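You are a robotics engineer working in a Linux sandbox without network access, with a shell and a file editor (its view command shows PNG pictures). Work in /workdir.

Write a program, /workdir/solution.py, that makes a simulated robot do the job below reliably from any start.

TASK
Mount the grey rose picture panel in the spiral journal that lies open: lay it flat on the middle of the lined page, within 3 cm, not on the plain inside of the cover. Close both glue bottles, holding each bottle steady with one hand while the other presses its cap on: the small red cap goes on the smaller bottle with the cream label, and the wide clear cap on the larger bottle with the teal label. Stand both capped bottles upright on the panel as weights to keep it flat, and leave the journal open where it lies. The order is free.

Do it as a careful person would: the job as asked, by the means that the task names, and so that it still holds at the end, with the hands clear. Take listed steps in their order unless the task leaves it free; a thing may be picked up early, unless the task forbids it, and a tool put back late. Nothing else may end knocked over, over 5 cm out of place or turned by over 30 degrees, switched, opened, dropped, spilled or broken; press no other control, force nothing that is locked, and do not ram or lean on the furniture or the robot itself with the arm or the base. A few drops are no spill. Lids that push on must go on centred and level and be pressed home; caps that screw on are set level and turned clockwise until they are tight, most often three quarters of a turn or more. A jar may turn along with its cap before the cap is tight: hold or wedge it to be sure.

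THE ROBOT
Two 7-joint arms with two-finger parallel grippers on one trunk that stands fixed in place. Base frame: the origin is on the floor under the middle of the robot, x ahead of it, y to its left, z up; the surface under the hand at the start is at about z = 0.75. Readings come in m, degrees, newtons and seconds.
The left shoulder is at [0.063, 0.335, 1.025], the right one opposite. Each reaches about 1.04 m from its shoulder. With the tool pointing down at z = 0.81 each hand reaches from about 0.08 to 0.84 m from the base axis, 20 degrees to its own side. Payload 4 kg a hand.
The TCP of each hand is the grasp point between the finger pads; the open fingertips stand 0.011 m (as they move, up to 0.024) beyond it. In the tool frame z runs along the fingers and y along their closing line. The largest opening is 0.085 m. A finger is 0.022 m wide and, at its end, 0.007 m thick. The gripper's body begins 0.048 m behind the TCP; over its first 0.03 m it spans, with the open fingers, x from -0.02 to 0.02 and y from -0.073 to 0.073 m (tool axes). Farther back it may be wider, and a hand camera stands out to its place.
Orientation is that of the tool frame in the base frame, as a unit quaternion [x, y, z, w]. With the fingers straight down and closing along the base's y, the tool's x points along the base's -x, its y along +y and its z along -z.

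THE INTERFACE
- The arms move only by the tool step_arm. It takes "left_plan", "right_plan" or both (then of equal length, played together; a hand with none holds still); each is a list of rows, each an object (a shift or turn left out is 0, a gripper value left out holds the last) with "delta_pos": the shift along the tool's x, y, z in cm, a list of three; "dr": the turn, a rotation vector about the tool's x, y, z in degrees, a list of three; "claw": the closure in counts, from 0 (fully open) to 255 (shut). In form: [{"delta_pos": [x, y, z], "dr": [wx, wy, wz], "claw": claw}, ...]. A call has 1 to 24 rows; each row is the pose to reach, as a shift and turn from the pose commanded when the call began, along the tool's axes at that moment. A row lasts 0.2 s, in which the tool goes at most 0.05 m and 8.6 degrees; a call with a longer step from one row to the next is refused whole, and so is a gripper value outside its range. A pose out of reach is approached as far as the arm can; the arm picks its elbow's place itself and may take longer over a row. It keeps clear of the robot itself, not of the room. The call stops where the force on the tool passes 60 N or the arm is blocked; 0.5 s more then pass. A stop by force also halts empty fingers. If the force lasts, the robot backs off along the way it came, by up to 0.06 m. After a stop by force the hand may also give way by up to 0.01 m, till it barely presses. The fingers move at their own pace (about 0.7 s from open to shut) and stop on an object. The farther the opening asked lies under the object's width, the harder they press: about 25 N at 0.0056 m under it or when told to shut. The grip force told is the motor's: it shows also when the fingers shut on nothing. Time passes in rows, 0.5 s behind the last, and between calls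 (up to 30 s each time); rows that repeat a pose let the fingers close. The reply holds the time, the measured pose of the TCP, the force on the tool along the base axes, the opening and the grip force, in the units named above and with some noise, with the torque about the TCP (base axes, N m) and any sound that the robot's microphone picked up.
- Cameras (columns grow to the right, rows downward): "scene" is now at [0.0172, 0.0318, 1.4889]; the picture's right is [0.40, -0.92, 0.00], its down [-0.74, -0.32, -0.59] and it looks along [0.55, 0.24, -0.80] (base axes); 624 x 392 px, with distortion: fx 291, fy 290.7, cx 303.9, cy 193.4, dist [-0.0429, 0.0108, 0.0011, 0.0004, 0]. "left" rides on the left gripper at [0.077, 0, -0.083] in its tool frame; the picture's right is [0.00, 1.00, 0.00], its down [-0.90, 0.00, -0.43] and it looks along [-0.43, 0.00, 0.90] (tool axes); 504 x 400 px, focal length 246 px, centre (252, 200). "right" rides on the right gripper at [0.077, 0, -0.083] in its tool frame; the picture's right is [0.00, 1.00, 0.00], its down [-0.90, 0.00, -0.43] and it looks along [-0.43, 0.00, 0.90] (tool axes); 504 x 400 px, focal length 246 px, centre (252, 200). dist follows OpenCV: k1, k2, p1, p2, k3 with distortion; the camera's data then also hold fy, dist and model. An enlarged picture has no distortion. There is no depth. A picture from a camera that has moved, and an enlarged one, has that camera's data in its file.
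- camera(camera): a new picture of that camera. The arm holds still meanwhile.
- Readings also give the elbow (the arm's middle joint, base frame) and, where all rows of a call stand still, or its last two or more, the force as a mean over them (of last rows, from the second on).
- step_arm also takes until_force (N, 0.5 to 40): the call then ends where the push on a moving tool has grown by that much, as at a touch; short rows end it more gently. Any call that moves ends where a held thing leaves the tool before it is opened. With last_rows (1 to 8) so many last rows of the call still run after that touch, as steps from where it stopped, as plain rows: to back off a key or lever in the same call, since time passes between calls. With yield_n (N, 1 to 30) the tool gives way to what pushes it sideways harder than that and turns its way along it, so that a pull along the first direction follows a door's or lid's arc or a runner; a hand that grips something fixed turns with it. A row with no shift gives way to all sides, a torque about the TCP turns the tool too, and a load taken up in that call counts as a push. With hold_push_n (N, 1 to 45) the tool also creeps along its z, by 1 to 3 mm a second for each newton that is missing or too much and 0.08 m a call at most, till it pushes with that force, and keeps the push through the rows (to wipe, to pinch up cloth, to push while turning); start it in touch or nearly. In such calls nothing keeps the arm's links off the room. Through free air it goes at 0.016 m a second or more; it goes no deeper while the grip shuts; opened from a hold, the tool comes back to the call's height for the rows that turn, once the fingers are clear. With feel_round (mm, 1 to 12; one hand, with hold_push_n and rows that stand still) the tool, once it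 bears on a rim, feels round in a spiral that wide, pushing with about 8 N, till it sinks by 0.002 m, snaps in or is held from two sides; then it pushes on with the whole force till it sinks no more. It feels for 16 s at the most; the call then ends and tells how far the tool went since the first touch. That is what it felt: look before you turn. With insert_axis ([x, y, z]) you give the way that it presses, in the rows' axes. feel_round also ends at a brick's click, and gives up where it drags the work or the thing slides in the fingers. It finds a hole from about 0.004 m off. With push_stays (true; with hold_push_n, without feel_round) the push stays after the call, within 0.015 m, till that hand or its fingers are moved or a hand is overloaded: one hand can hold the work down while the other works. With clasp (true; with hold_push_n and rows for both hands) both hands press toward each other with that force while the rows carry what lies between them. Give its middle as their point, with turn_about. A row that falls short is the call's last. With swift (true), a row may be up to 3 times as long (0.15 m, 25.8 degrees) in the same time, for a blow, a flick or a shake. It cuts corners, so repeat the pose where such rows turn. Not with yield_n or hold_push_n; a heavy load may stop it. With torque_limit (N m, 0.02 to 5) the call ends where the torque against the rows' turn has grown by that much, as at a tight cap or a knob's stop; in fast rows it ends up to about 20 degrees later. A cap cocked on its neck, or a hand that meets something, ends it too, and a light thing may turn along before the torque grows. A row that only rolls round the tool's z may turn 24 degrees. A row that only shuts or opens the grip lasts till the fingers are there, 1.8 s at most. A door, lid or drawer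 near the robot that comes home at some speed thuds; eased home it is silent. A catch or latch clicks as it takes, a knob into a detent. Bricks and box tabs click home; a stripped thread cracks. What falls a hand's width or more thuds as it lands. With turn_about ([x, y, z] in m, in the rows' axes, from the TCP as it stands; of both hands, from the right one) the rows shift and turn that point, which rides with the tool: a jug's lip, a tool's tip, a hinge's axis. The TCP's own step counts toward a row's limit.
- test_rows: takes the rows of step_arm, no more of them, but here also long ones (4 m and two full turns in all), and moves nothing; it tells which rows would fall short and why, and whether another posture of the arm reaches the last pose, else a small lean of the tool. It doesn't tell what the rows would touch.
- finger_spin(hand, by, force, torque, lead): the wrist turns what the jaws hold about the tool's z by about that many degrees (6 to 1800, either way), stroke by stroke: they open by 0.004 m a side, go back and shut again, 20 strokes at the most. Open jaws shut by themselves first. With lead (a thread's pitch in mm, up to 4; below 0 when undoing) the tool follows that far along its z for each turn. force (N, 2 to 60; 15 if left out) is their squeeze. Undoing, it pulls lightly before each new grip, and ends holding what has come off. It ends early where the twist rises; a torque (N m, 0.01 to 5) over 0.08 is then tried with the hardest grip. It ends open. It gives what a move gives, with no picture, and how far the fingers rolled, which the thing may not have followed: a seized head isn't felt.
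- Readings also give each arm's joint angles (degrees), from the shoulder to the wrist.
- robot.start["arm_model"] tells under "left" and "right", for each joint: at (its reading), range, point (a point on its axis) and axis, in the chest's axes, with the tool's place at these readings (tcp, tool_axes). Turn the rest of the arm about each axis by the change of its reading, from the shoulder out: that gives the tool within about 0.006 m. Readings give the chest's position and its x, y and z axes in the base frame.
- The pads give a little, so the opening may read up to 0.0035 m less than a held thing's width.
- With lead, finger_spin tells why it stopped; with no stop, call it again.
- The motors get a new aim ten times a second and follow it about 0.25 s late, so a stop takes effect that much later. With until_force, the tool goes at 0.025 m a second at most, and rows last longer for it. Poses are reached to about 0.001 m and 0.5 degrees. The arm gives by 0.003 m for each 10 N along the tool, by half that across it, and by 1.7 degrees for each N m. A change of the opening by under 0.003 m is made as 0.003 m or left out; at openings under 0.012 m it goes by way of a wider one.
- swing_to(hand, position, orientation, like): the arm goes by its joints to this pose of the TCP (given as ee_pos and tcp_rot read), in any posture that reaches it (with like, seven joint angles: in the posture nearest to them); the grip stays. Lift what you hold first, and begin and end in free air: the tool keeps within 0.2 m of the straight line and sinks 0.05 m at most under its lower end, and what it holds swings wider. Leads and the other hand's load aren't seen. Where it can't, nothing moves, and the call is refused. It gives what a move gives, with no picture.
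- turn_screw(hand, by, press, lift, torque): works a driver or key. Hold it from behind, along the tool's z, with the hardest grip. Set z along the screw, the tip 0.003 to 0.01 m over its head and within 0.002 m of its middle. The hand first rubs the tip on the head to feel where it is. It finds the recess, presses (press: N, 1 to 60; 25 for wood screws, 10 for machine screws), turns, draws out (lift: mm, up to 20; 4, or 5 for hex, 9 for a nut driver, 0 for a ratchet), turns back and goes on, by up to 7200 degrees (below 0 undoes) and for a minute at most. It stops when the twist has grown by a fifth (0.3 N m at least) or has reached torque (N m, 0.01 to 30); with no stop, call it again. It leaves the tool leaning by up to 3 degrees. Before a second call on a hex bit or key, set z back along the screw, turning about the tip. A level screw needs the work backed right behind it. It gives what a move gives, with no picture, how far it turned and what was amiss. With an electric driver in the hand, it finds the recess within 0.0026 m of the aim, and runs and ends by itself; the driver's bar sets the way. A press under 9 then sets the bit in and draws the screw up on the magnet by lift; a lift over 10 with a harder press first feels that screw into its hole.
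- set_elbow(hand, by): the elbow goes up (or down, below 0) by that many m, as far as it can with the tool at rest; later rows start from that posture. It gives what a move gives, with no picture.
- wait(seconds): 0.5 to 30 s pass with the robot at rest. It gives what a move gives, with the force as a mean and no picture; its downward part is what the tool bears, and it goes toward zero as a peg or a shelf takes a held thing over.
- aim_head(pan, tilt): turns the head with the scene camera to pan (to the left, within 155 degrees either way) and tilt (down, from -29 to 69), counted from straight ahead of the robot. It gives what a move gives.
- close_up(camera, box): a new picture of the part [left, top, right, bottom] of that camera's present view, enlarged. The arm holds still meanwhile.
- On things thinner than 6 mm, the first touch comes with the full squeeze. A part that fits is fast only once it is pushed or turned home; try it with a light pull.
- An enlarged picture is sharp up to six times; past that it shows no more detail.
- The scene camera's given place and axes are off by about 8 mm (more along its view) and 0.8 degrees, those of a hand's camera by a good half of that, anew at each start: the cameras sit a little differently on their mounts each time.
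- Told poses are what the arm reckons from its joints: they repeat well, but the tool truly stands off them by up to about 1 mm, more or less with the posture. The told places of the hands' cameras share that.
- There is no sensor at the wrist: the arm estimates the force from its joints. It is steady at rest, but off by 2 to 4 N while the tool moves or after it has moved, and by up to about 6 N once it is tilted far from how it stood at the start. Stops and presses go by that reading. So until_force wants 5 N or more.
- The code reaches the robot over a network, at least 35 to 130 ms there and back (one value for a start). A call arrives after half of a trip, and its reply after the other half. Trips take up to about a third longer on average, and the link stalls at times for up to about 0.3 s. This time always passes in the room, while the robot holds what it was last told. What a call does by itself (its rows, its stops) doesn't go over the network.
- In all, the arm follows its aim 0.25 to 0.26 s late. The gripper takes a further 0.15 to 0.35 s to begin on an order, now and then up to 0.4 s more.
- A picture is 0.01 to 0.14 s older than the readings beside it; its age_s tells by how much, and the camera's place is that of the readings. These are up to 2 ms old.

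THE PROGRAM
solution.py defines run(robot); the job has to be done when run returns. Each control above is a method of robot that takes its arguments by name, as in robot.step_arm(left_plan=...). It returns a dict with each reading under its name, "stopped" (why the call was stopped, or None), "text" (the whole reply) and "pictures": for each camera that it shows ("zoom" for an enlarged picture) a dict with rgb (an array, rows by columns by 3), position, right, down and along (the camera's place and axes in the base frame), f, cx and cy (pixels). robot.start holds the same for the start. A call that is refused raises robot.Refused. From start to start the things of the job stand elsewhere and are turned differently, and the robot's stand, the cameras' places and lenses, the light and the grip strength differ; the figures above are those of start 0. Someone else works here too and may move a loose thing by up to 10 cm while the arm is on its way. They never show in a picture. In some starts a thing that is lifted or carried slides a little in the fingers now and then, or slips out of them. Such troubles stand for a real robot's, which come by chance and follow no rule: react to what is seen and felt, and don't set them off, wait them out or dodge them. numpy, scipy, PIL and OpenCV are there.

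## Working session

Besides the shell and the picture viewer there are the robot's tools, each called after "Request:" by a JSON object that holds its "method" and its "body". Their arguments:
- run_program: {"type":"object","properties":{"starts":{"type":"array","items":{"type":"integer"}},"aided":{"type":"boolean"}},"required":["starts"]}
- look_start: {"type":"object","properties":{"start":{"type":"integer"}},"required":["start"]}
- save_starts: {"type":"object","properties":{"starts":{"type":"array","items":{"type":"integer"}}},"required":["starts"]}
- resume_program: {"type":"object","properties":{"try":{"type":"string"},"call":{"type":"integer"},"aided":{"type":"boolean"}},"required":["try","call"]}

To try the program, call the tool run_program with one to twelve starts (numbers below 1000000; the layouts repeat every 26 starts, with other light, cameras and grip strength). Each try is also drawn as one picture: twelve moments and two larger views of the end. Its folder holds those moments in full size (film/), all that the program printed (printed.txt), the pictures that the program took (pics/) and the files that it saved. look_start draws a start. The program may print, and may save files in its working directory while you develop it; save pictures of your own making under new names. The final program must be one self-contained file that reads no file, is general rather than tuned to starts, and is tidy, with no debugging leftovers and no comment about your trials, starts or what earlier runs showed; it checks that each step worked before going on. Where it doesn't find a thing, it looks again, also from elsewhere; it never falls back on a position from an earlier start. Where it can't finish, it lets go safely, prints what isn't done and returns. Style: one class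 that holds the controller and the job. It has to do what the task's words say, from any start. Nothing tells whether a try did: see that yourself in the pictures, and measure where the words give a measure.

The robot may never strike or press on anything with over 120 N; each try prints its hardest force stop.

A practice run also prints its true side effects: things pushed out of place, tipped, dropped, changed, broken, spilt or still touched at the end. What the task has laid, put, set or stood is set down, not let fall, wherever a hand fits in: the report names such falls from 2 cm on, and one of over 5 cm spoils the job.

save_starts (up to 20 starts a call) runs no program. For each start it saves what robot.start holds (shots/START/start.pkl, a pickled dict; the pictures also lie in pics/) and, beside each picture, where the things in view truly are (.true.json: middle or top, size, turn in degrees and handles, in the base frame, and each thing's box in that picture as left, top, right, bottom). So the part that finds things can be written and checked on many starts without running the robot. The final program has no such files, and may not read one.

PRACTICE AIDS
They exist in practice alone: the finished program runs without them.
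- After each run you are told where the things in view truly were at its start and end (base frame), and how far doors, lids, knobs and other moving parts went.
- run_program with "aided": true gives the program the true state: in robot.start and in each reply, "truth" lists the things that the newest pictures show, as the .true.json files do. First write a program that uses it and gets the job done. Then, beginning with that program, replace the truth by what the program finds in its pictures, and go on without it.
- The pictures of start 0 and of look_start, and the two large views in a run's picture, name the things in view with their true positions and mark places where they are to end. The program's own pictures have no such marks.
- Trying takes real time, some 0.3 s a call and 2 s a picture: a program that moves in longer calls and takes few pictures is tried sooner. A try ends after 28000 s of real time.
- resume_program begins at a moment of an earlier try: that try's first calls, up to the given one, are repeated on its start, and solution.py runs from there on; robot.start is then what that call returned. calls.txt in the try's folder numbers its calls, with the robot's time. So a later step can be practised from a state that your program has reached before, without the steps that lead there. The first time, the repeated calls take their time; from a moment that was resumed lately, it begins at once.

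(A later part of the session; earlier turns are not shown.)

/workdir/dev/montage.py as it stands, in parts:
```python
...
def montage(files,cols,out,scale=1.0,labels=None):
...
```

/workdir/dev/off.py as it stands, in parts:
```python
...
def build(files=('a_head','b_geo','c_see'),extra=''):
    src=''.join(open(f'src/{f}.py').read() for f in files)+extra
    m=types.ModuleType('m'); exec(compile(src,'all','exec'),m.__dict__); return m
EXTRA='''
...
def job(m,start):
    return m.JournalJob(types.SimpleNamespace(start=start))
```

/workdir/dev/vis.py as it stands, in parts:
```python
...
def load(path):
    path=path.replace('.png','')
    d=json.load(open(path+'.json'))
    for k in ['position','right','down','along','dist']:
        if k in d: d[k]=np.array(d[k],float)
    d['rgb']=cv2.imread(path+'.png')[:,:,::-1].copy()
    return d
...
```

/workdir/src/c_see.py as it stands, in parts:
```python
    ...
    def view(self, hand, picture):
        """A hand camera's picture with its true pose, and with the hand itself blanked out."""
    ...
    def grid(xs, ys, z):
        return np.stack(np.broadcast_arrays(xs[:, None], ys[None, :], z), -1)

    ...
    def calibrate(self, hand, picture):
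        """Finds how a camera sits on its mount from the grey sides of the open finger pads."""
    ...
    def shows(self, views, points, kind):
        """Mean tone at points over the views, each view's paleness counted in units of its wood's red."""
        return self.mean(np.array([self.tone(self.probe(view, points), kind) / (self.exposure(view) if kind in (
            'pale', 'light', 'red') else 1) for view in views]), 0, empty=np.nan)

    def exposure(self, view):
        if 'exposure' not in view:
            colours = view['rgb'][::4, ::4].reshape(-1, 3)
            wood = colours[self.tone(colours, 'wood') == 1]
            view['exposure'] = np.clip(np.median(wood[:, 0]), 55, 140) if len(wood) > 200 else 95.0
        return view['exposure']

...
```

```bash
cd /workdir && cat dev/off.py dev/t_see.py dev/base1.py && cat solution.py | head -150
```

```text
import sys,pickle,types,time,numpy as np,cv2
sys.path.insert(0,'dev')
np.set_printoptions(precision=4,suppress=True,linewidth=200)
def build(files=('a_head','b_geo','c_see'),extra=''):
    src=''.join(open(f'src/{f}.py').read() for f in files)+extra
    m=types.ModuleType('m'); exec(compile(src,'all','exec'),m.__dict__); return m
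EXTRA='''
    def gap(self,hand): return self.g
    g=0.0853
    verbose=False
    def note(self,*a):
        if self.verbose: print('    ',*[np.round(v,3) if not isinstance(v,str) else v for v in a])
'''
def job(m,start):
    return m.JournalJob(types.SimpleNamespace(start=start))
import sys; sys.path.insert(0,'dev')
from off import *
m=build(extra=EXTRA); what=sys.argv[1].split(','); m.JournalJob.verbose=len(sys.argv)>3
for s in eval(sys.argv[2]):
    d=pickle.load(open(f'runs/009_start{s}/survey.pkl','rb')); T={k:np.array(v['centre']) for k,v in d['truth'].items()}
    J=job(m,d['start']); t0=time.time()
    ok=[J.calibrate(h,d['start']['pictures'][h]) for h in ('left','right')]
    V=[J.view(h,r['pictures'][h]) for h,r in d['views']]
    off=T['first chipboard page of the brown journal']-[0.41,0.302,0.765]
    err=lambda p,t:None if p is None else np.round(1000*(p[0]-t)[:2],1).tolist()
    out=[s,all(ok)]
    if 'b' in what: out+=['tacky',err(J.find_bottle(V,'tacky bottle'),T['tacky glue bottle']),'paper',err(J.find_bottle(V,'paper bottle'),T['paper glue bottle'])]
    if 'c' in what: out+=['clear',err(J.find_clear_cap(V),T['clear glue cap'])]
    if 'r' in what:
        p=J.find_red_cap(V); out+=['red',err(p,off+[0.812,0.238,0]),p and round(J.bearing(p[1][:,2]))]
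    if 'p' in what:
        p=J.find_panel(V); out+=['panel',err(p,T['rose picture panel']),p and round(J.bearing(p[1][:,0]),1)]
    if 'j' in what:
        P=J.find_pages(V)
        if P:
            r=[J.ruling(V[0],p) for p in P]; p=J.fit_page(V,P[np.argmax(r)]); out+=['page',np.round(sorted(r),2).tolist(),err(p,off+[0.41,0.302,0]),p and round(J.bearing(p[1][:,1]),1)]
        else: out+=['nopage']
    if 'e' in what:
        a=J.find_edge(V,np.array([0.5,-0.1,0.75]),np.array([0,-1.,0]),0.34); b=J.find_edge(V,np.array([0.5,-0.1,0.75]),np.array([-1.,0,0]),0.5)
        l=J.find_lamp(V)
        out+=['edge',a and round(-0.1-a-off[1],4),b and round(0.5-b-off[0],4),'lamp',None if l is None else np.round(l-off,3)[:2].tolist()]
    print(*out,'%.1fs'%(time.time()-t0))
import numpy as np, cv2, pickle, time
from scipy.spatial.transform import Rotation as Rot
np.set_printoptions(precision=4,suppress=True,linewidth=200)
MODEL={'left': {'at': [30.07, 26.4, 52.64, 84.8, -21.12, 79.24, -156.39], 'range': [[-175.0, 175.0], [-126.0, 126.0], [-175.0, 175.0], [2.0, 145.0], [-175.0, 175.0], [-117.0, 117.0], [-175.0, 175.0]], 'point': [[0.06, 0.33, -0.1284], [0.0627, 0.3346, 0.0], [0.1469, 0.2933, 0.1884], [0.2298, 0.2408, 0.3746], [0.4194, 0.3172, 0.3333], [0.5148, 0.3587, 0.3134], [0.5147, 0.3584, 0.1459]], 'axis': [[0.0, 0.0, -1.0], [0.5011, 0.8654, 0.0], [0.3848, -0.2229, 0.8957], [-0.312, 0.8819, 0.3535], [0.8999, 0.3936, -0.1876], [-0.4008, 0.9162, -0.0004], [-0.0007, -0.0008, -1.0]], 'slides': [False, False, False, False, False, False, False], 'tcp': [0.5146, 0.3583, 0.0039], 'tool_axes': [[-1.0, -0.0003, 0.0007], [-0.0003, 1.0, -0.0008], [-0.0007, -0.0008, -1.0]]}, 'right': {'at': [3.35, 21.62, -37.37, 80.86, 13.01, 81.77, 139.36], 'range': [[-175.0, 175.0], [-126.0, 126.0], [-175.0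, 175.0], [2.0, 145.0], [-175.0, 175.0], [-117.0, 117.0], [-175.0, 175.0]], 'point': [[0.06, -0.33, -0.1284], [0.0603, -0.3354, 0.0], [0.1381, -0.3372, 0.1956], [0.2116, -0.3278, 0.3926], [0.3644, -0.1887, 0.3645], [0.4439, -0.1203, 0.3495], [0.4439, -0.1199, 0.1821]], 'axis': [[0.0, 0.0, 1.0], [-0.0584, 0.9983, 0.0], [-0.3679, -0.0215, -0.9296], [-0.6097, 0.7604, 0.2237], [-0.7516, -0.6442, 0.1415], [-0.6507, 0.7594, 0.0009], [-0.0007, -0.0018, 1.0]], 'slides': [False, False, False, False, False, False, False], 'tcp': [0.444, -0.1197, 0.04], 'tool_axes': [[-1.0, 0.0009, -0.0007], [0.0009, 1.0, 0.0018], [0.0007, 0.0018, -1.0]]}}
UP=np.array([0,0,1.0])
class Abort(Exception): pass
class X:
    def __init__(s,robot):
        s.robot=robot; s.state=robot.start; s.model=robot.start.get('arm_model') or MODEL; s.truth={}
        s.keep(robot.start)
    def keep(s,r):
        for t in r.get('truth') or []: s.truth[t['name']]=t
    def call(s,name,**kw):
        r=getattr(s.robot,name)(**kw)
        if 'left_ee_pos' in r: s.state=r
        s.keep(r)
        extra=[l for l in r['text'].split('\n') if not l.startswith(('time','left_','right_','chest','head pan','left joints','right joints'))]
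        if extra and name not in('camera','close_up'): print('   >>',name,' | '.join(extra)[:400])
        return r
    @staticmethod
    def tool(az,tilt,roll=0):
        """fingers lean by tilt from straight down toward azimuth az; camera on the upper side at roll 0"""
        return Rot.from_euler('ZYZ',[az,180-tilt,180+roll],degrees=True).as_matrix()
    def pose(s,h):
        return np.array(s.state[h+'_ee_pos']),Rot.from_quat(s.state[h+'_tcp_rot']).as_matrix()
    def fk(s,h,q):
        m=s.model[h]; R=np.eye(3); t=np.array([0,0,1.0248]); pts=[];axs=[]
        for a,c,d in zip(m['axis'],m['point'],np.radians(np.array(q)-m['at'])):
            a=np.array(a);c=np.array(c)
            pts.append(R@c+t);axs.append(R@a)
            Q=cv2.Rodrigues(a*d)[0]
            t=t+R@(c-Q@c);R=R@Q
        return R@np.array(m['tcp'])+t,R@np.array(m['tool_axes']).T,np.array(pts),np.array(axs)
    def ik(s,h,p,R,q0):
        lim=np.array(s.model[h]['range']);lo,hi=lim[:,0]+6,lim[:,1]-6
        q=np.array(q0,float); pref=np.array([0,40,0,90,0,40,0.]); w=np.array([1,1,1.5,0,1,0.5,0.6])
        for it in range(80):
            p1,R1,pts,axs=s.fk(h,q)
            e=np.r_[p-p1,0.3*cv2.Rodrigues(R@R1.T)[0].ravel()]
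            J=np.vstack([np.cross(axs,p1-pts).T,0.3*axs.T])
            Ji=J.T@np.linalg.inv(J@J.T+1e-4*np.eye(6))
            d=np.degrees(Ji@e)+(0.15 if it<60 else 0)*(np.eye(7)-np.linalg.pinv(J)@J)@(w*(pref-q))
            q=np.clip(q+d*min(1,20/max(np.abs(d).max(),1e-9)),lo,hi)
        return q,np.linalg.norm(e),np.sum(w*(q-pref)**2),pts
    def posture(s,h,p,R):
        best=None; p=np.array(p,float)
        for q0 in [[0,40,0,90,0,40,0],[0,40,0,90,70,50,-90],[0,40,0,90,-70,50,90],[0,40,0,90,0,-30,0],[0,40,0,90,70,50,90],[0,40,0,90,-70,50,-90],[0,40,0,90,70,-50,-90],[0,40,0,90,-70,-50,90]]:
            q,e,c,pts=s.ik(h,p,R,q0)
            if e<0.002 and (best is None or c<best[1]): best=(q,c,pts)
        return best
    def swing(s,h,p,R):
        b=s.posture(h,p,R)
        kw={'like':[float(v) for v in b[0]]} if b else {}
        s.call('swing_to',hand=h,position=[float(v) for v in p],orientation=list(Rot.from_matrix(R).as_quat()),**kw)
        s.report('swing',h,p,R)
    def report(s,what,h,p,R):
        p1,R1=s.pose(h)
        print(what,h,p1,'err',np.round(1000*(p1-p),1),round(Rot.from_matrix(R1.T@R).magnitude()*57.3,2),(s.state['stopped'] or '')[:0],'F',s.state[h+'_ft_force'],'gap',s.state[h+'_finger_gap'],s.state[h+'_gripper_force'],'q',np.round(s.state[h+'_joint angles']).astype(int),'t',s.state['time'])
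    def rows(s,h,p,R,step=0.04,turn=8,claw=None):
        p0,R0=s.pose(h)
        d=R0.T@(np.array(p)-p0); w=Rot.from_matrix(R0.T@R).as_rotvec(degrees=True)
        n=int(max(1,np.ceil(np.linalg.norm(d)/step),np.ceil(np.linalg.norm(w)/turn)))
        rows=[]
        for k in range(1,n+1):
            r={'delta_pos':list(100*d*k/n),'dr':list(w*k/n)}
            if claw is not None: r['claw']=claw
            rows.append(r)
        return rows
    def move(s,h,p,R=None,step=0.04,turn=8,claw=None,**kw):
        if R is None: R=s.pose(h)[1]
        p=np.array(p,float)
        for _ in range(6):
            rows=s.rows(h,p,R,step,turn,claw)
            s.call('step_arm',**{h+'_plan':rows[:24]},**kw)
            if len(rows)<=24 or s.state['stopped']: break
        s.report('move',h,p,R)
        if s.state['stopped'] and not('until_force' in kw and 'as was asked' in s.state['stopped']): raise Abort(s.state['stopped'])
    def shift(s,h,d,**kw): s.move(h,s.pose(h)[0]+np.array(d),**kw)
    def grip(s,h,claw):
        s.call('step_arm',**{h+'_plan':[{'claw':claw}]})
        s.report('grip %d'%claw,h,*s.pose(h))
    def pic(s,c):
        return s.call('camera',camera=c)['pictures'][c]
    def project(s,pic,P):
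        d=np.array(P)-pic['position']; z=d@pic['along']
        return np.array([pic['cx']+pic['f']*(d@pic['right'])/z,pic['cy']+pic['f']*(d@pic['down'])/z])
    def view(s,c):
        if c=='scene': return s.scene
        p,R=s.pose(c)
        return {'position':p+R@[0.0767,0,-0.083],'right':R@[0,1,0],'down':R@[-0.903,0,-0.43],'along':R@[-0.43,0,0.903],'f':245.7,'cx':252,'cy':200}
    def zoom(s,c,P,size):
        pic=s.view(c); u,v=s.project(pic,P)
        half=max(42,size/2*pic['f']/np.linalg.norm(np.array(P)-pic['position']))
        W,H=(624,392) if c=='scene' else (504,400)
        u=np.clip(u,half,W-half);v=np.clip(v,half*H/W,H-half*H/W)
        box=[int(max(0,u-half)),int(max(0,v-half*H/W)),int(min(W,u+half)),int(min(H,v+half*H/W))]
        return s.call('close_up',camera=c,box=box)['pictures']['zoom']
    def head(s,pan,tilt):
        s.call('aim_head',pan=pan,tilt=tilt); s.scene=s.pic('scene')
    def tr(s,n):
        t=s.truth.get(n); print('   TRUTH',n,t and {k:t[k] for k in t if k in('centre','yaw','tilt','foot_top_z','size')})

    def still(s,h,n,**kw):
        s.call('step_arm',**{h+'_plan':[{}]*n},**kw); s.report('still',h,*s.pose(h))
def run(robot):
    x=X(robot)
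    try: job(x)
    except Abort as e: print('ABORT',e)
import numpy as np, cv2, pickle, time
from scipy.spatial.transform import Rotation as Rot
np.set_printoptions(precision=4,suppress=True,linewidth=200)
MODEL={'left': {'at': [30.07, 26.4, 52.64, 84.8, -21.12, 79.24, -156.39], 'range': [[-175.0, 175.0], [-126.0, 126.0], [-175.0, 175.0], [2.0, 145.0], [-175.0, 175.0], [-117.0, 117.0], [-175.0, 175.0]], 'point': [[0.06, 0.33, -0.1284], [0.0627, 0.3346, 0.0], [0.1469, 0.2933, 0.1884], [0.2298, 0.2408, 0.3746], [0.4194, 0.3172, 0.3333], [0.5148, 0.3587, 0.3134], [0.5147, 0.3584, 0.1459]], 'axis': [[0.0, 0.0, -1.0], [0.5011, 0.8654, 0.0], [0.3848, -0.2229, 0.8957], [-0.312, 0.8819, 0.3535], [0.8999, 0.3936, -0.1876], [-0.4008, 0.9162, -0.0004], [-0.0007, -0.0008, -1.0]], 'slides': [False, False, False, False, False, False, False], 'tcp': [0.5146, 0.3583, 0.0039], 'tool_axes': [[-1.0, -0.0003, 0.0007], [-0.0003, 1.0, -0.0008], [-0.0007, -0.0008, -1.0]]}, 'right': {'at': [3.35, 21.62, -37.37, 80.86, 13.01, 81.77, 139.36], 'range': [[-175.0, 175.0], [-126.0, 126.0], [-175.0, 175.0], [2.0, 145.0], [-175.0, 175.0], [-117.0, 117.0], [-175.0, 175.0]], 'point': [[0.06, -0.33, -0.1284], [0.0603, -0.3354, 0.0], [0.1381, -0.3372, 0.1956], [0.2116, -0.3278, 0.3926], [0.3644, -0.1887, 0.3645], [0.4439, -0.1203, 0.3495], [0.4439, -0.1199, 0.1821]], 'axis': [[0.0, 0.0, 1.0], [-0.0584, 0.9983, 0.0], [-0.3679, -0.0215, -0.9296], [-0.6097, 0.7604, 0.2237], [-0.7516, -0.6442, 0.1415], [-0.6507, 0.7594, 0.0009], [-0.0007, -0.0018, 1.0]], 'slides': [False, False, False, False, False, False, False], 'tcp': [0.444, -0.1197, 0.04], 'tool_axes': [[-1.0, 0.0009, -0.0007], [0.0009, 1.0, 0.0018], [0.0007, 0.0018, -1.0]]}}
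UP=np.array([0,0,1.0])
class Abort(Exception): pass
class X:
    def __init__(s,robot):
        s.robot=robot; s.state=robot.start; s.model=robot.start.get('arm_model') or MODEL; s.truth={}
        s.keep(robot.start)
    def keep(s,r):
        for t in r.get('truth') or []: s.truth[t['name']]=t
    def call(s,name,**kw):
        r=getattr(s.robot,name)(**kw)
        if 'left_ee_pos' in r: s.state=r
        s.keep(r)
        extra=[l for l in r['text'].split('\n') if not l.startswith(('time','left_','right_','chest','head pan','left joints','right joints'))]
        if extra and name not in('camera','close_up'): print('   >>',name,' | '.join(extra)[:400])
        return r
    @staticmethod
    def tool(az,tilt,roll=0):
        """fingers lean by tilt from straight down toward azimuth az; camera on the upper side at roll 0"""
        return Rot.from_euler('ZYZ',[az,180-tilt,180+roll],degrees=True).as_matrix()
    def pose(s,h):
        return np.array(s.state[h+'_ee_pos']),Rot.from_quat(s.state[h+'_tcp_rot']).as_matrix()
    def fk(s,h,q):
        m=s.model[h]; R=np.eye(3); t=np.array([0,0,1.0248]); pts=[];axs=[]
        for a,c,d in zip(m['axis'],m['point'],np.radians(np.array(q)-m['at'])):
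            a=np.array(a);c=np.array(c)
            pts.append(R@c+t);axs.append(R@a)
            Q=cv2.Rodrigues(a*d)[0]
            t=t+R@(c-Q@c);R=R@Q
        return R@np.array(m['tcp'])+t,R@np.array(m['tool_axes']).T,np.array(pts),np.array(axs)
    def ik(s,h,p,R,q0):
        lim=np.array(s.model[h]['range']);lo,hi=lim[:,0]+6,lim[:,1]-6
        q=np.array(q0,float); pref=np.array([0,40,0,90,0,40,0.]); w=np.array([1,1,1.5,0,1,0.5,0.6])
        for it in range(80):
            p1,R1,pts,axs=s.fk(h,q)
            e=np.r_[p-p1,0.3*cv2.Rodrigues(R@R1.T)[0].ravel()]
            J=np.vstack([np.cross(axs,p1-pts).T,0.3*axs.T])
            Ji=J.T@np.linalg.inv(J@J.T+1e-4*np.eye(6))
            d=np.degrees(Ji@e)+(0.15 if it<60 else 0)*(np.eye(7)-np.linalg.pinv(J)@J)@(w*(pref-q))
            q=np.clip(q+d*min(1,20/max(np.abs(d).max(),1e-9)),lo,hi)
        return q,np.linalg.norm(e),np.sum(w*(q-pref)**2),pts
    def posture(s,h,p,R):
        best=None; p=np.array(p,float)
        for q0 in [[0,40,0,90,0,40,0],[0,40,0,90,70,50,-90],[0,40,0,90,-70,50,90],[0,40,0,90,0,-30,0],[0,40,0,90,70,50,90],[0,40,0,90,-70,50,-90],[0,40,0,90,70,-50,-90],[0,40,0,90,-70,-50,90]]:
            q,e,c,pts=s.ik(h,p,R,q0)
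            if e<0.002 and (best is None or c<best[1]): best=(q,c,pts)
        return best
    def swing(s,h,p,R):
        b=s.posture(h,p,R)
        kw={'like':[float(v) for v in b[0]]} if b else {}
        s.call('swing_to',hand=h,position=[float(v) for v in p],orientation=list(Rot.from_matrix(R).as_quat()),**kw)
        s.report('swing',h,p,R)
    def report(s,what,h,p,R):
        p1,R1=s.pose(h)
        print(what,h,p1,'err',np.round(1000*(p1-p),1),round(Rot.from_matrix(R1.T@R).magnitude()*57.3,2),(s.state['stopped'] or '')[:0],'F',s.state[h+'_ft_force'],'gap',s.state[h+'_finger_gap'],s.state[h+'_gripper_force'],'q',np.round(s.state[h+'_joint angles']).astype(int),'t',s.state['time'])
    def rows(s,h,p,R,step=0.04,turn=8,claw=None):
        p0,R0=s.pose(h)
        d=R0.T@(np.array(p)-p0); w=Rot.from_matrix(R0.T@R).as_rotvec(degrees=True)
        n=int(max(1,np.ceil(np.linalg.norm(d)/step),np.ceil(np.linalg.norm(w)/turn)))
        rows=[]
        for k in range(1,n+1):
            r={'delta_pos':list(100*d*k/n),'dr':list(w*k/n)}
            if claw is not None: r['claw']=claw
            rows.append(r)
        return rows
    def move(s,h,p,R=None,step=0.04,turn=8,claw=None,**kw):
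        if R is None: R=s.pose(h)[1]
        p=np.array(p,float)
        for _ in range(6):
            rows=s.rows(h,p,R,step,turn,claw)
            s.call('step_arm',**{h+'_plan':rows[:24]},**kw)
            if len(rows)<=24 or s.state['stopped']: break
        s.report('move',h,p,R)
        if s.state['stopped'] and not('until_force' in kw and 'as was asked' in s.state['stopped']): raise Abort(s.state['stopped'])
    def shift(s,h,d,**kw): s.move(h,s.pose(h)[0]+np.array(d),**kw)
    def grip(s,h,claw):
        s.call('step_arm',**{h+'_plan':[{'claw':claw}]})
        s.report('grip %d'%claw,h,*s.pose(h))
    def pic(s,c):
        return s.call('camera',camera=c)['pictures'][c]
    def project(s,pic,P):
        d=np.array(P)-pic['position']; z=d@pic['along']
        return np.array([pic['cx']+pic['f']*(d@pic['right'])/z,pic['cy']+pic['f']*(d@pic['down'])/z])
    def view(s,c):
        if c=='scene': return s.scene
        p,R=s.pose(c)
        return {'position':p+R@[0.0767,0,-0.083],'right':R@[0,1,0],'down':R@[-0.903,0,-0.43],'along':R@[-0.43,0,0.903],'f':245.7,'cx':252,'cy':200}
    def zoom(s,c,P,size):
        pic=s.view(c); u,v=s.project(pic,P)
        half=max(42,size/2*pic['f']/np.linalg.norm(np.array(P)-pic['position']))
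        W,H=(624,392) if c=='scene' else (504,400)
        u=np.clip(u,half,W-half);v=np.clip(v,half*H/W,H-half*H/W)
        box=[int(max(0,u-half)),int(max(0,v-half*H/W)),int(min(W,u+half)),int(min(H,v+half*H/W))]
        return s.call('close_up',camera=c,box=box)['pictures']['zoom']
    def head(s,pan,tilt):
        s.call('aim_head',pan=pan,tilt=tilt); s.scene=s.pic('scene')
    def tr(s,n):
        t=s.truth.get(n); print('   TRUTH',n,t and {k:t[k] for k in t if k in('centre','yaw','tilt','foot_top_z','size')})

    def still(s,h,n,**kw):
        s.call('step_arm',**{h+'_plan':[{}]*n},**kw); s.report('still',h,*s.pose(h))
def run(robot):
    x=X(robot)
    try: job(x)
    except Abort as e: print('ABORT',e)
def both(x,T):
    R={h:x.rows(h,*T[h]) for h in T}; n=max(len(r) for r in R.values())
    plan={}
    for h in T:
        last=R[h][-1]
        plan[h+'_plan']=[{'delta_pos':[v*k/n for v in last['delta_pos']],'dr':[v*k/n for v in last['dr']]} for k in range(1,n+1)]
    x.call('step_arm',**plan)
    for h in T: x.report('both',h,*T[h])
def job(x):
    D={'start':{k:v for k,v in x.robot.start.items()},'views':[]}
    for px,tilt in ((0.38,0),(0.59,12)):
        both(x,{'left':(np.array([px,0.22,1.10]),x.tool(0,tilt,180)),'right':(np.array([px,-0.22,1.10]),x.tool(0,tilt,180))})
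        for h in ('left','right'):
            r=x.call('camera',camera=h); D['views'].append((h,dict(r)))
    D['truth']=x.truth
    pickle.dump(D,open('survey.pkl','wb'))
    r=x.robot.test_rows(left_plan=[{'dr':[0,0,90]},{'dr':[0,0,170]}]); print(r)
    r=x.robot.test_rows(left_plan=[{'dr':[0,0,-90]},{'dr':[0,0,-170]}]); print(r)
    r=x.robot.test_rows(right_plan=[{'delta_pos':[-10,0,0]},{'delta_pos':[-50,0,0]}]); print(r)
```

View /workdir/start0/pics/000_scene.png

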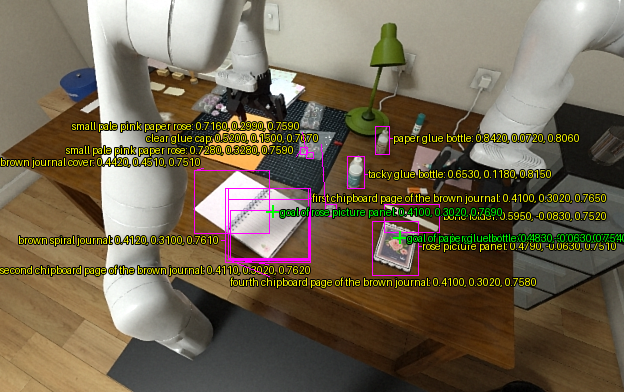

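```bash
cd /workdir && ls runs runs/009_start0 runs/009_start0/pics && cat dev/montage.py dev/vis.py && cat shots/0/pics/*scene*.true.json | head -c 5000
```

```text
runs:
003_start0
004_start0
005_start0
006_start0
007_start0
008_start0
009_start0
009_start1
009_start10
009_start11
009_start2
009_start3
009_start4
009_start5
009_start6
009_start7
009_start8
009_start9

runs/009_start0:
calls.txt
film
film.png
pics
printed.txt
solution.py
survey.pkl

runs/009_start0/pics:
000_left.json
000_left.png
000_right.json
000_right.png
000_scene.json
000_scene.png
002_left.json
002_left.png
003_right.json
003_right.png
005_left.json
005_left.png
006_right.json
006_right.png
import sys,cv2,numpy as np
def montage(files,cols,out,scale=1.0,labels=None):
    ims=[cv2.imread(f) if isinstance(f,str) else f for f in files]
    ims=[cv2.resize(i,None,fx=scale,fy=scale,interpolation=cv2.INTER_CUBIC if scale>1 else cv2.INTER_AREA) for i in ims]
    h=max(i.shape[0] for i in ims); w=max(i.shape[1] for i in ims)
    rows=(len(ims)+cols-1)//cols
    M=np.zeros((rows*h,cols*w,3),np.uint8)
    for k,i in enumerate(ims):
        if i.ndim==2: i=cv2.cvtColor(i,cv2.COLOR_GRAY2BGR)
        y,x=(k//cols)*h,(k%cols)*w
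        M[y:y+i.shape[0],x:x+i.shape[1]]=i
        l=labels[k] if labels else (files[k].split('/')[-1] if isinstance(files[k],str) else '')
        if l:
            cv2.putText(M,str(l),(x+3,y+13),cv2.FONT_HERSHEY_SIMPLEX,0.45,(0,0,0),3)
            cv2.putText(M,str(l),(x+3,y+13),cv2.FONT_HERSHEY_SIMPLEX,0.45,(0,255,255),1)
    cv2.imwrite(out,M)
if __name__=='__main__':
    montage(sys.argv[4:],int(sys.argv[2]),sys.argv[1],float(sys.argv[3]))
import numpy as np, cv2, json
def load(path):
    path=path.replace('.png','')
    d=json.load(open(path+'.json'))
    for k in ['position','right','down','along','dist']:
        if k in d: d[k]=np.array(d[k],float)
    d['rgb']=cv2.imread(path+'.png')[:,:,::-1].copy()
    return d
def project(pic,P):
    d=np.asarray(P,float)-pic['position']; z=d@pic['along']
    x,y=(d@pic['right'])/z,(d@pic['down'])/z
    if 'dist' in pic:
        k1,k2,p1,p2,k3=pic['dist']; r2=x*x+y*y; s=1+k1*r2+k2*r2**2+k3*r2**3
        x,y=x*s+2*p1*x*y+p2*(r2+2*x*x), y*s+p1*(r2+2*y*y)+2*p2*x*y
    uv=np.stack([pic['cx']+pic['f']*x,pic['cy']+pic.get('fy',pic['f'])*y],-1)
    uv[z<=0.01]=-1e4
    return uv
def ray(pic,u,v):
    x,y=(u-pic['cx'])/pic['f'],(v-pic['cy'])/pic.get('fy',pic['f'])
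    if 'dist' in pic:
        x,y=cv2.undistortPoints(np.array([[[x,y]]],float),np.eye(3),pic['dist'])[0,0]
    r=pic['along']+x*pic['right']+y*pic['down']; return r/np.linalg.norm(r)
def onz(pic,u,v,z):
    r=ray(pic,u,v); return pic['position']+r*(z-pic['position'][2])/r[2]
def tri(obs):
    A=np.zeros((3,3));b=np.zeros(3)
    for pic,u,v in obs:
        r=ray(pic,u,v);M=np.eye(3)-np.outer(r,r);A+=M;b+=M@pic['position']
    return np.linalg.solve(A,b)
def plane(pic,origin,eu,ev,w,h,res):
    U,V=np.meshgrid(np.arange(w),np.arange(h))
    P=np.asarray(origin)+res*(U[...,None]*np.asarray(eu)+V[...,None]*np.asarray(ev))
    uv=project(pic,P).astype(np.float32)
    return cv2.remap(pic['rgb'],uv[...,0]-0.5,uv[...,1]-0.5,cv2.INTER_CUBIC)
def ortho(pic,x1,y1,x0,y0,z,res):
    return plane(pic,[x1,y1,z],[0,-1,0],[-1,0,0],int((y1-y0)/res),int((x1-x0)/res),res)
def side(pic,c,z0,z1,half,res):
    d=np.array([c[0],c[1],0])-pic['position']*[1,1,0]; d/=np.linalg.norm(d)
    e=np.array([d[1],-d[0],0])
    return plane(pic,np.array([c[0],c[1],z1])-half*e,e,[0,0,-1],int(2*half/res),int((z1-z0)/res),res)
def grid(im,step,off=(0,0),col=(255,255,0),lab=None):
    im=im.copy(); o=im.copy()
    for k,x in enumerate(np.arange(off[0],im.shape[1],step)): cv2.line(o,(int(round(x)),0),(int(round(x)),im.shape[0]),col,1)
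    for k,y in enumerate(np.arange(off[1],im.shape[0],step)): cv2.line(o,(0,int(round(y))),(im.shape[1],int(round(y))),col,1)
    return cv2.addWeighted(im,0.7,o,0.3,0)
def save(p,im): cv2.imwrite(p,im[:,:,::-1] if im.ndim==3 else im)
{"time_s": 0.0, "things": [{"name": "rose picture panel", "centre": [0.479, -0.063, 0.751], "size": [0.106, 0.14, 0.001], "yaw": -90.0, "tilt": 0, "foot_top_z": [0.75, 0.751], "box": [372, 221, 418, 275]}, {"name": "first chipboard page of the brown journal", "centre": [0.41, 0.302, 0.765], "handles": [[0.395, 0.231, 0.765]], "moves": "turns", "axis": [-0.98, 0.21, 0.0], "pivot": [0.426, 0.375, 0.759], "now": -0.0, "shut_open": [0.0, 180.0], "box": [228, 188, 308, 259]}, {"name": "paper glue bottle", "centre": [0.842, 0.072, 0.806], "size": [0.034, 0.034, 0.113], "yaw": -89.0, "tilt": 0, "foot_top_z": [0.75, 0.863], "box": [375, 126, 389, 154]}, {"name": "tacky glue bottle", "centre": [0.653, 0.118, 0.815], "size": [0.042, 0.042, 0.131], "yaw": -111.0, "tilt": 0, "foot_top_z": [0.75, 0.881], "box": [347, 156, 364, 188]}, {"name": "second chipboard page of the brown journal", "centre": [0.411, 0.302, 0.762], "handles": [[0.395, 0.231, 0.762]], "moves": "turns", "axis": [-0.98, 0.21, 0.0], "pivot": [0.426, 0.375, 0.759], "now": -0.0, "shut_open": [0.0, 180.0], "box": [228, 199, 308, 258]}, {"name": "third chipboard page of the brown journal", "centre": [0.411, 0.302, 0.76], "handles": [[0.395, 0.231, 0.76]], "moves": "turns", "axis": [-0.98, 0.21, 0.0], "pivot": [0.426, 0.375, 0.759], "now": -0.0, "shut_open": [0.0, 180.0]}, {"name": "fourth chipboard page of the brown journal", "centre": [0.41, 0.302, 0.758], "handles": [[0.395, 0.231, 0.758]], "moves": "turns", "axis": [-0.98, 0.21, 0.0], "pivot": [0.426, 0.375, 0.759], "now": -0.0, "shut_open":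 [0.0, 180.0], "box": [230, 210, 309, 260]}, {"name": "fifth chipboard page of the brown journal", "centre": [0.411, 0.302, 0.756], "handles": [[0.395, 0.231, 0.756]], "moves": "turns", "axis": [-0.98, 0.21, 0.0], "pivot": [0.426, 0.375, 0.759], "now": -0.0, "shut_open": [0.0, 180.0]}, {"name": "sixth chipboard page of the brown journal", "centre": [0.411, 0.302, 0.753], "handles": [[0.395, 0.231, 0.753]], "moves": "turns", "axis": [-0.98, 0.21, 0.0], "pivot": [0.426, 0.375, 0.759], "now": -0.0, "shut_open": [0.0, 180.0]}, {"name": "brown spiral journal", "centre": [0.412, 0.31, 0.761], "size": [0.171, 0.199, 0.022], "yaw": -102.0, "tilt": 0, "foot_top_z": [0.75, 0.772], "box": [225, 188, 310, 262]}, {"name": "brown journal cover", "centre": [0.442, 0.451, 0.751], "handles": [[0.458, 0.523, 0.751]], "moves": "turns", "axis": [-0.98, 0.21, 0.0], "pivot": [0.426, 0.375, 0.759], "now": 180.0, "shut_open": [0.0, 180.0], "box": [194, 170, 269, 233]}, {"name": "ivory paper rosebud", "centre": [0.706, 0.324, 0.757], "size": [0.02, 0.019, 0.01], "yaw": -12.0, "tilt": 0, "foot_top_z": [0.752, 0.762]}, {"name": "clear glue cap", "centre": [0.52, 0.15, 0.767], "size": [0.029, 0.031, 0.034], "yaw": -90.0, "tilt": 0, "foot_top_z": [0.75, 0.784], "box": [325, 204, 336, 216]}, {"name": "small pale pink paper rose", "centre": [0.716, 0.299, 0.759], "size": [0.027, 0.027, 0.014], "yaw": 89.0, "tilt": 0, "foot_top_z": [0.752, 0.766], "box": [306, 152, 313, 158]}, {"name": "small pale pink paper rose", "centre": [0.728, 0.328, 0.759], "size": [0.027, 0.026, 0.014], "yaw": -120.0, "tilt": 0, "foot_top_z": [0.752, 0.766], "box": [300, 147, 307, 154]}, {"name": "bone folder", "centre": [0.595, -0.083, 0.752], "size": [0.17, 0.022, 0.005], "yaw": 82.0, "tilt": 0, "foot_top_z": [0.75, 0.755], "box":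 [384, 204, 439, 232]}]}
```

```bash
cd /workdir && python3 dev/montage.py v/m.png 2 1.4 runs/009_start1/pics/002_left.png runs/009_start1/pics/003_right.png runs/009_start1/pics/005_left.png runs/009_start1/pics/006_right.png && cat > dev/lay.py <<'EOF'
import json,glob,numpy as np
def layout(s):
    T={}
    for f in glob.glob(f'shots/{s}/pics/*.true.json'):
        for t in json.load(open(f))['things']: T[t['name']]=t
    return T
if __name__=='__main__':
  for s in range(27):
    T=layout(s); c=lambda n:np.array(T[n]['centre'][:2]) if n in T else np.array([np.nan]*2)
    off=c('first chipboard page of the brown journal')-[0.41,0.302]
    if np.isnan(off[0]): off=c('brown spiral journal')-[0.412,0.31]
    f=lambda v:'(%.3f,%6.3f)'%tuple(v)
    print('%2d off(%5.2f,%5.2f)'%(s,*off),'panel',f(c('rose picture panel')),T.get('rose picture panel',{}).get('yaw'),'tacky',f(c('tacky glue bottle')),'paper',f(c('paper glue bottle')),'clear',f(c('clear glue cap')))
EOF
python3 dev/lay.py
```

```text
 0 off( 0.00, 0.00) panel (0.479,-0.063) -90.0 tacky (0.653, 0.118) paper (0.842, 0.072) clear (0.520, 0.150)
 1 off( 0.00,-0.05) panel (0.413,-0.356) -90.0 tacky (0.786,-0.007) paper (0.471,-0.006) clear (0.520, 0.100)
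 2 off( 0.00,-0.05) panel (0.351,-0.224) -90.0 tacky (0.550,-0.050) paper (0.836, 0.084) clear (0.520, 0.100)
 3 off(-0.05, 0.00) panel (0.282,-0.124) -90.0 tacky (0.482,-0.054) paper (0.439, 0.070) clear (0.470, 0.150)
 4 off( 0.00,-0.05) panel (0.498,-0.148) -90.0 tacky (0.604, 0.110) paper (0.433, 0.026) clear (0.520, 0.100)
 5 off( 0.05, 0.00) panel (0.416,-0.017) -90.0 tacky (0.788, 0.086) paper (0.571,-0.055) clear (0.570, 0.150)
 6 off( 0.00, 0.00) panel (0.449,-0.083) -90.0 tacky (0.809, 0.139) paper (0.790,-0.012) clear (0.520, 0.150)
 7 off( 0.05, 0.00) panel (0.527,-0.078) -90.0 tacky (0.751, 0.160) paper (0.906, 0.086) clear (0.570, 0.150)
 8 off( 0.00,-0.05) panel (0.365, 0.004) -90.0 tacky (0.654,-0.045) paper (0.545,-0.227) clear (0.520, 0.100)
 9 off( 0.00,-0.10) panel (0.360,-0.246) -90.0 tacky (0.578,-0.018) paper (0.435,-0.002) clear (0.520, 0.050)
10 off(-0.05,-0.10) panel (0.443,-0.105) -90.0 tacky (0.797, 0.030) paper (0.626,-0.040) clear (0.470, 0.050)
11 off(-0.05,-0.05) panel (0.313,-0.351) -90.0 tacky (0.767, 0.071) paper (0.387,-0.024) clear (0.470, 0.100)
12 off(-0.05,-0.05) panel (0.313,-0.145) -90.0 tacky (0.790, 0.098) paper (0.736,-0.040) clear (0.470, 0.100)
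13 off( 0.05,-0.05) panel (0.500,-0.322) -90.0 tacky (0.741,-0.002) paper (0.698, 0.073) clear (0.570, 0.100)
14 off( 0.00,-0.05) panel (0.425,-0.152) -90.0 tacky (0.749, 0.109) paper (0.571, 0.061) clear (0.520, 0.100)
15 off( 0.00,-0.05) panel (0.374, 0.007) -90.0 tacky (0.855,-0.038) paper (0.653, 0.037) clear (0.520, 0.100)
16 off( 0.00,-0.05) panel (0.471,-0.060) -90.0 tacky (0.713, 0.072) paper (0.651,-0.206) clear (0.520, 0.100)
17 off( 0.00,-0.05) panel (0.418,-0.208) -90.0 tacky (0.745, 0.013) paper (0.430, 0.033) clear (0.520, 0.100)
18 off( 0.00,-0.10) panel (0.343,-0.364) -90.0 tacky (0.715, 0.028) paper (0.680,-0.038) clear (0.520, 0.050)
19 off( 0.00,-0.05) panel (0.338,-0.080) -90.0 tacky (0.533,-0.038) paper (0.546,-0.124) clear (0.520, 0.100)
20 off( 0.00,-0.05) panel (0.477,-0.134) -90.0 tacky (0.791,-0.022) paper (0.731, 0.076) clear (0.520, 0.100)
21 off(-0.05, 0.00) panel (0.314,-0.029) -90.0 tacky (0.531, 0.056) paper (0.741, 0.104) clear (0.470, 0.150)
22 off(-0.05,-0.05) panel (0.361,-0.312) -90.0 tacky (0.756, 0.007) paper (0.583, 0.075) clear (0.470, 0.100)
23 off( 0.00,-0.05) panel (0.380,-0.183) -90.0 tacky (0.713, 0.069) paper (0.724,-0.043) clear (0.520, 0.100)
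24 off( 0.00, 0.00) panel (0.364,-0.196) -90.0 tacky (0.810, 0.091) paper (0.591, 0.111) clear (0.520, 0.150)
25 off(-0.05,-0.05) panel (0.294,-0.157) -90.0 tacky (0.717,-0.057) paper (0.644,-0.049) clear (0.470, 0.100)
26 off( 0.00, 0.00) panel (0.479,-0.063) -90.0 tacky (0.653, 0.118) paper (0.842, 0.072) clear (0.520, 0.150)
```

View /workdir/v/m.png

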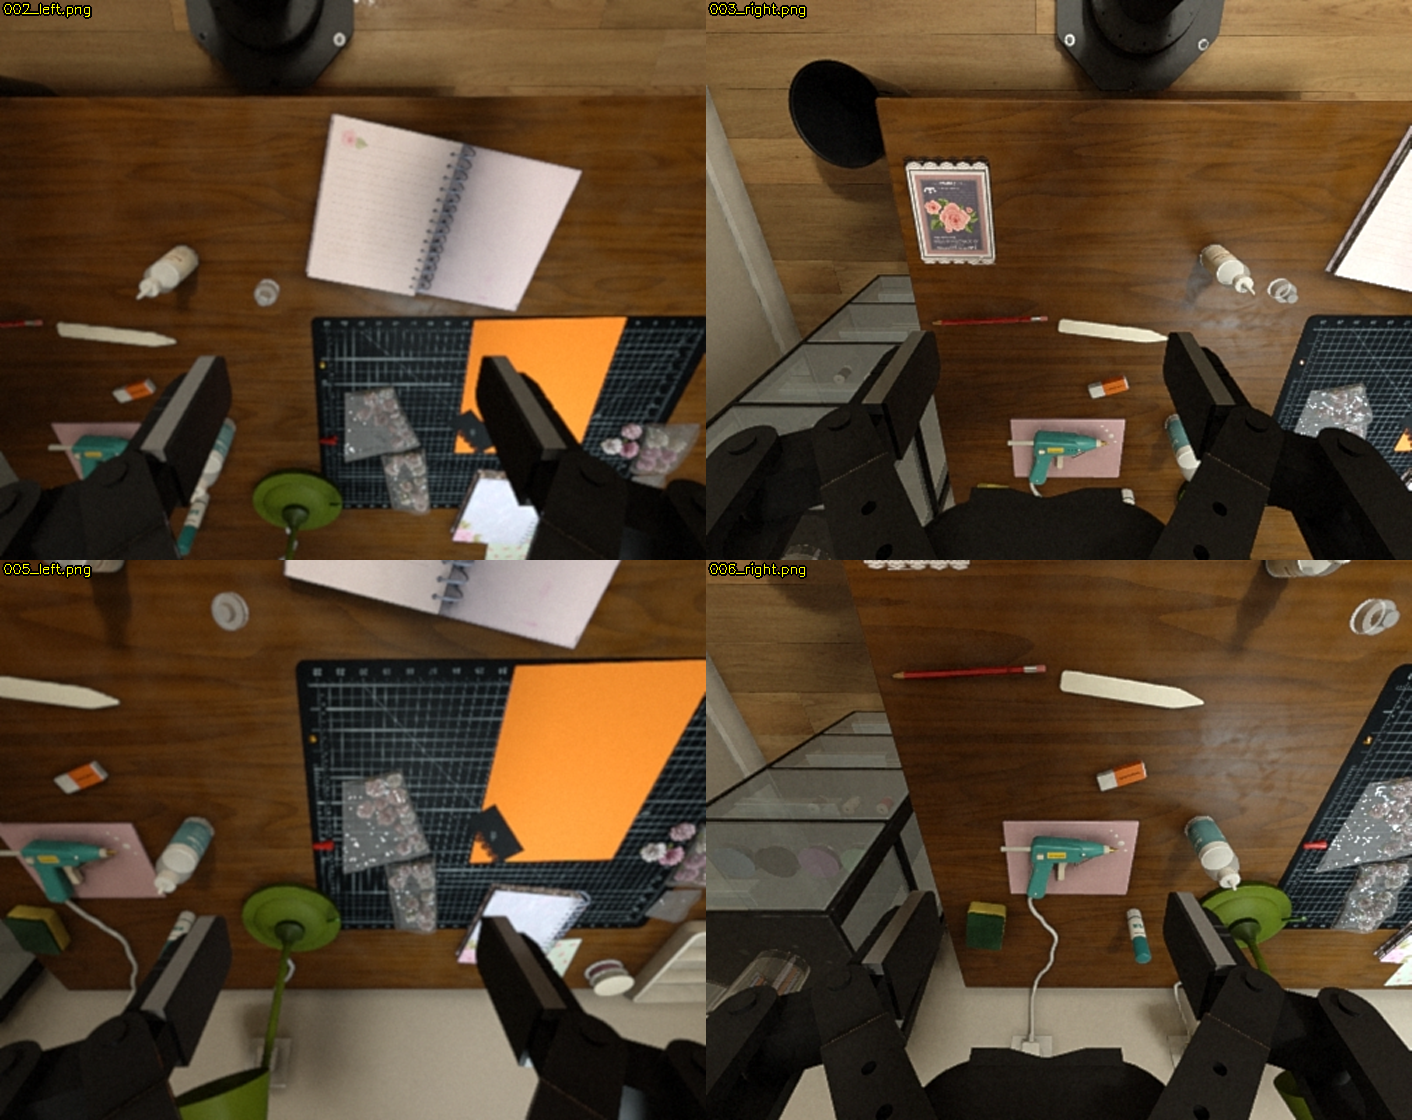

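```bash
cd /workdir && cat > dev/t_map.py <<'EOF'
import sys; sys.path.insert(0,'dev')
from off import *
from montage import montage
m=build(extra=EXTRA); ims=[]
for s in eval(sys.argv[1]):
    d=pickle.load(open(f'runs/009_start{s}/survey.pkl','rb')); T={k:np.array(v['centre']) for k,v in d['truth'].items()}
    J=job(m,d['start'])
    ok=[J.calibrate(h,d['start']['pictures'][h]) for h in ('left','right')]
    V=[J.view(h,r['pictures'][h]) for h,r in d['views']]
    sp=J.grid(np.arange(0.18,1.1,0.004),np.arange(-0.56,0.68,0.004),0.75)
    w=np.nan_to_num(J.shows(V,sp,'wood')); p=np.nan_to_num(J.shows(V,sp+[0,0,0.016],'pale')); g=np.nan_to_num(J.shows(V,sp+[0,0,0.01],'green'))
    im=np.dstack([np.clip(p*120,0,255),np.clip(g*1500,0,255),w*255]).astype(np.uint8)[::-1,::-1]
    ims.append(np.ascontiguousarray(im)); print(s,[round(float(J.exposure(v))) for v in V])
montage(ims,3,'v/m.png',1.5,labels=[str(s) for s in eval(sys.argv[1])])
EOF
python3 dev/t_map.py 'range(12)'; python3 dev/t_see.py j '[0]' v
```

```text
0 [84, 105, 85, 85]
1 [86, 105, 79, 81]
2 [132, 138, 115, 85]
3 [85, 92, 83, 82]
4 [105, 104, 89, 90]
5 [67, 82, 61, 65]
6 [116, 109, 107, 94]
7 [94, 92, 95, 80]
8 [111, 123, 108, 114]
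9 [97, 96, 82, 73]
10 [73, 80, 86, 70]
11 [79, 84, 74, 80]
     pages [0.128 0.156]
     pages [0.165 0.118]
     pages [0.345 0.123]
     pages [0.104 0.236]
     pages [0.134 0.102]
     pages [0.655 0.305]
0 True nopage 0.4s
```

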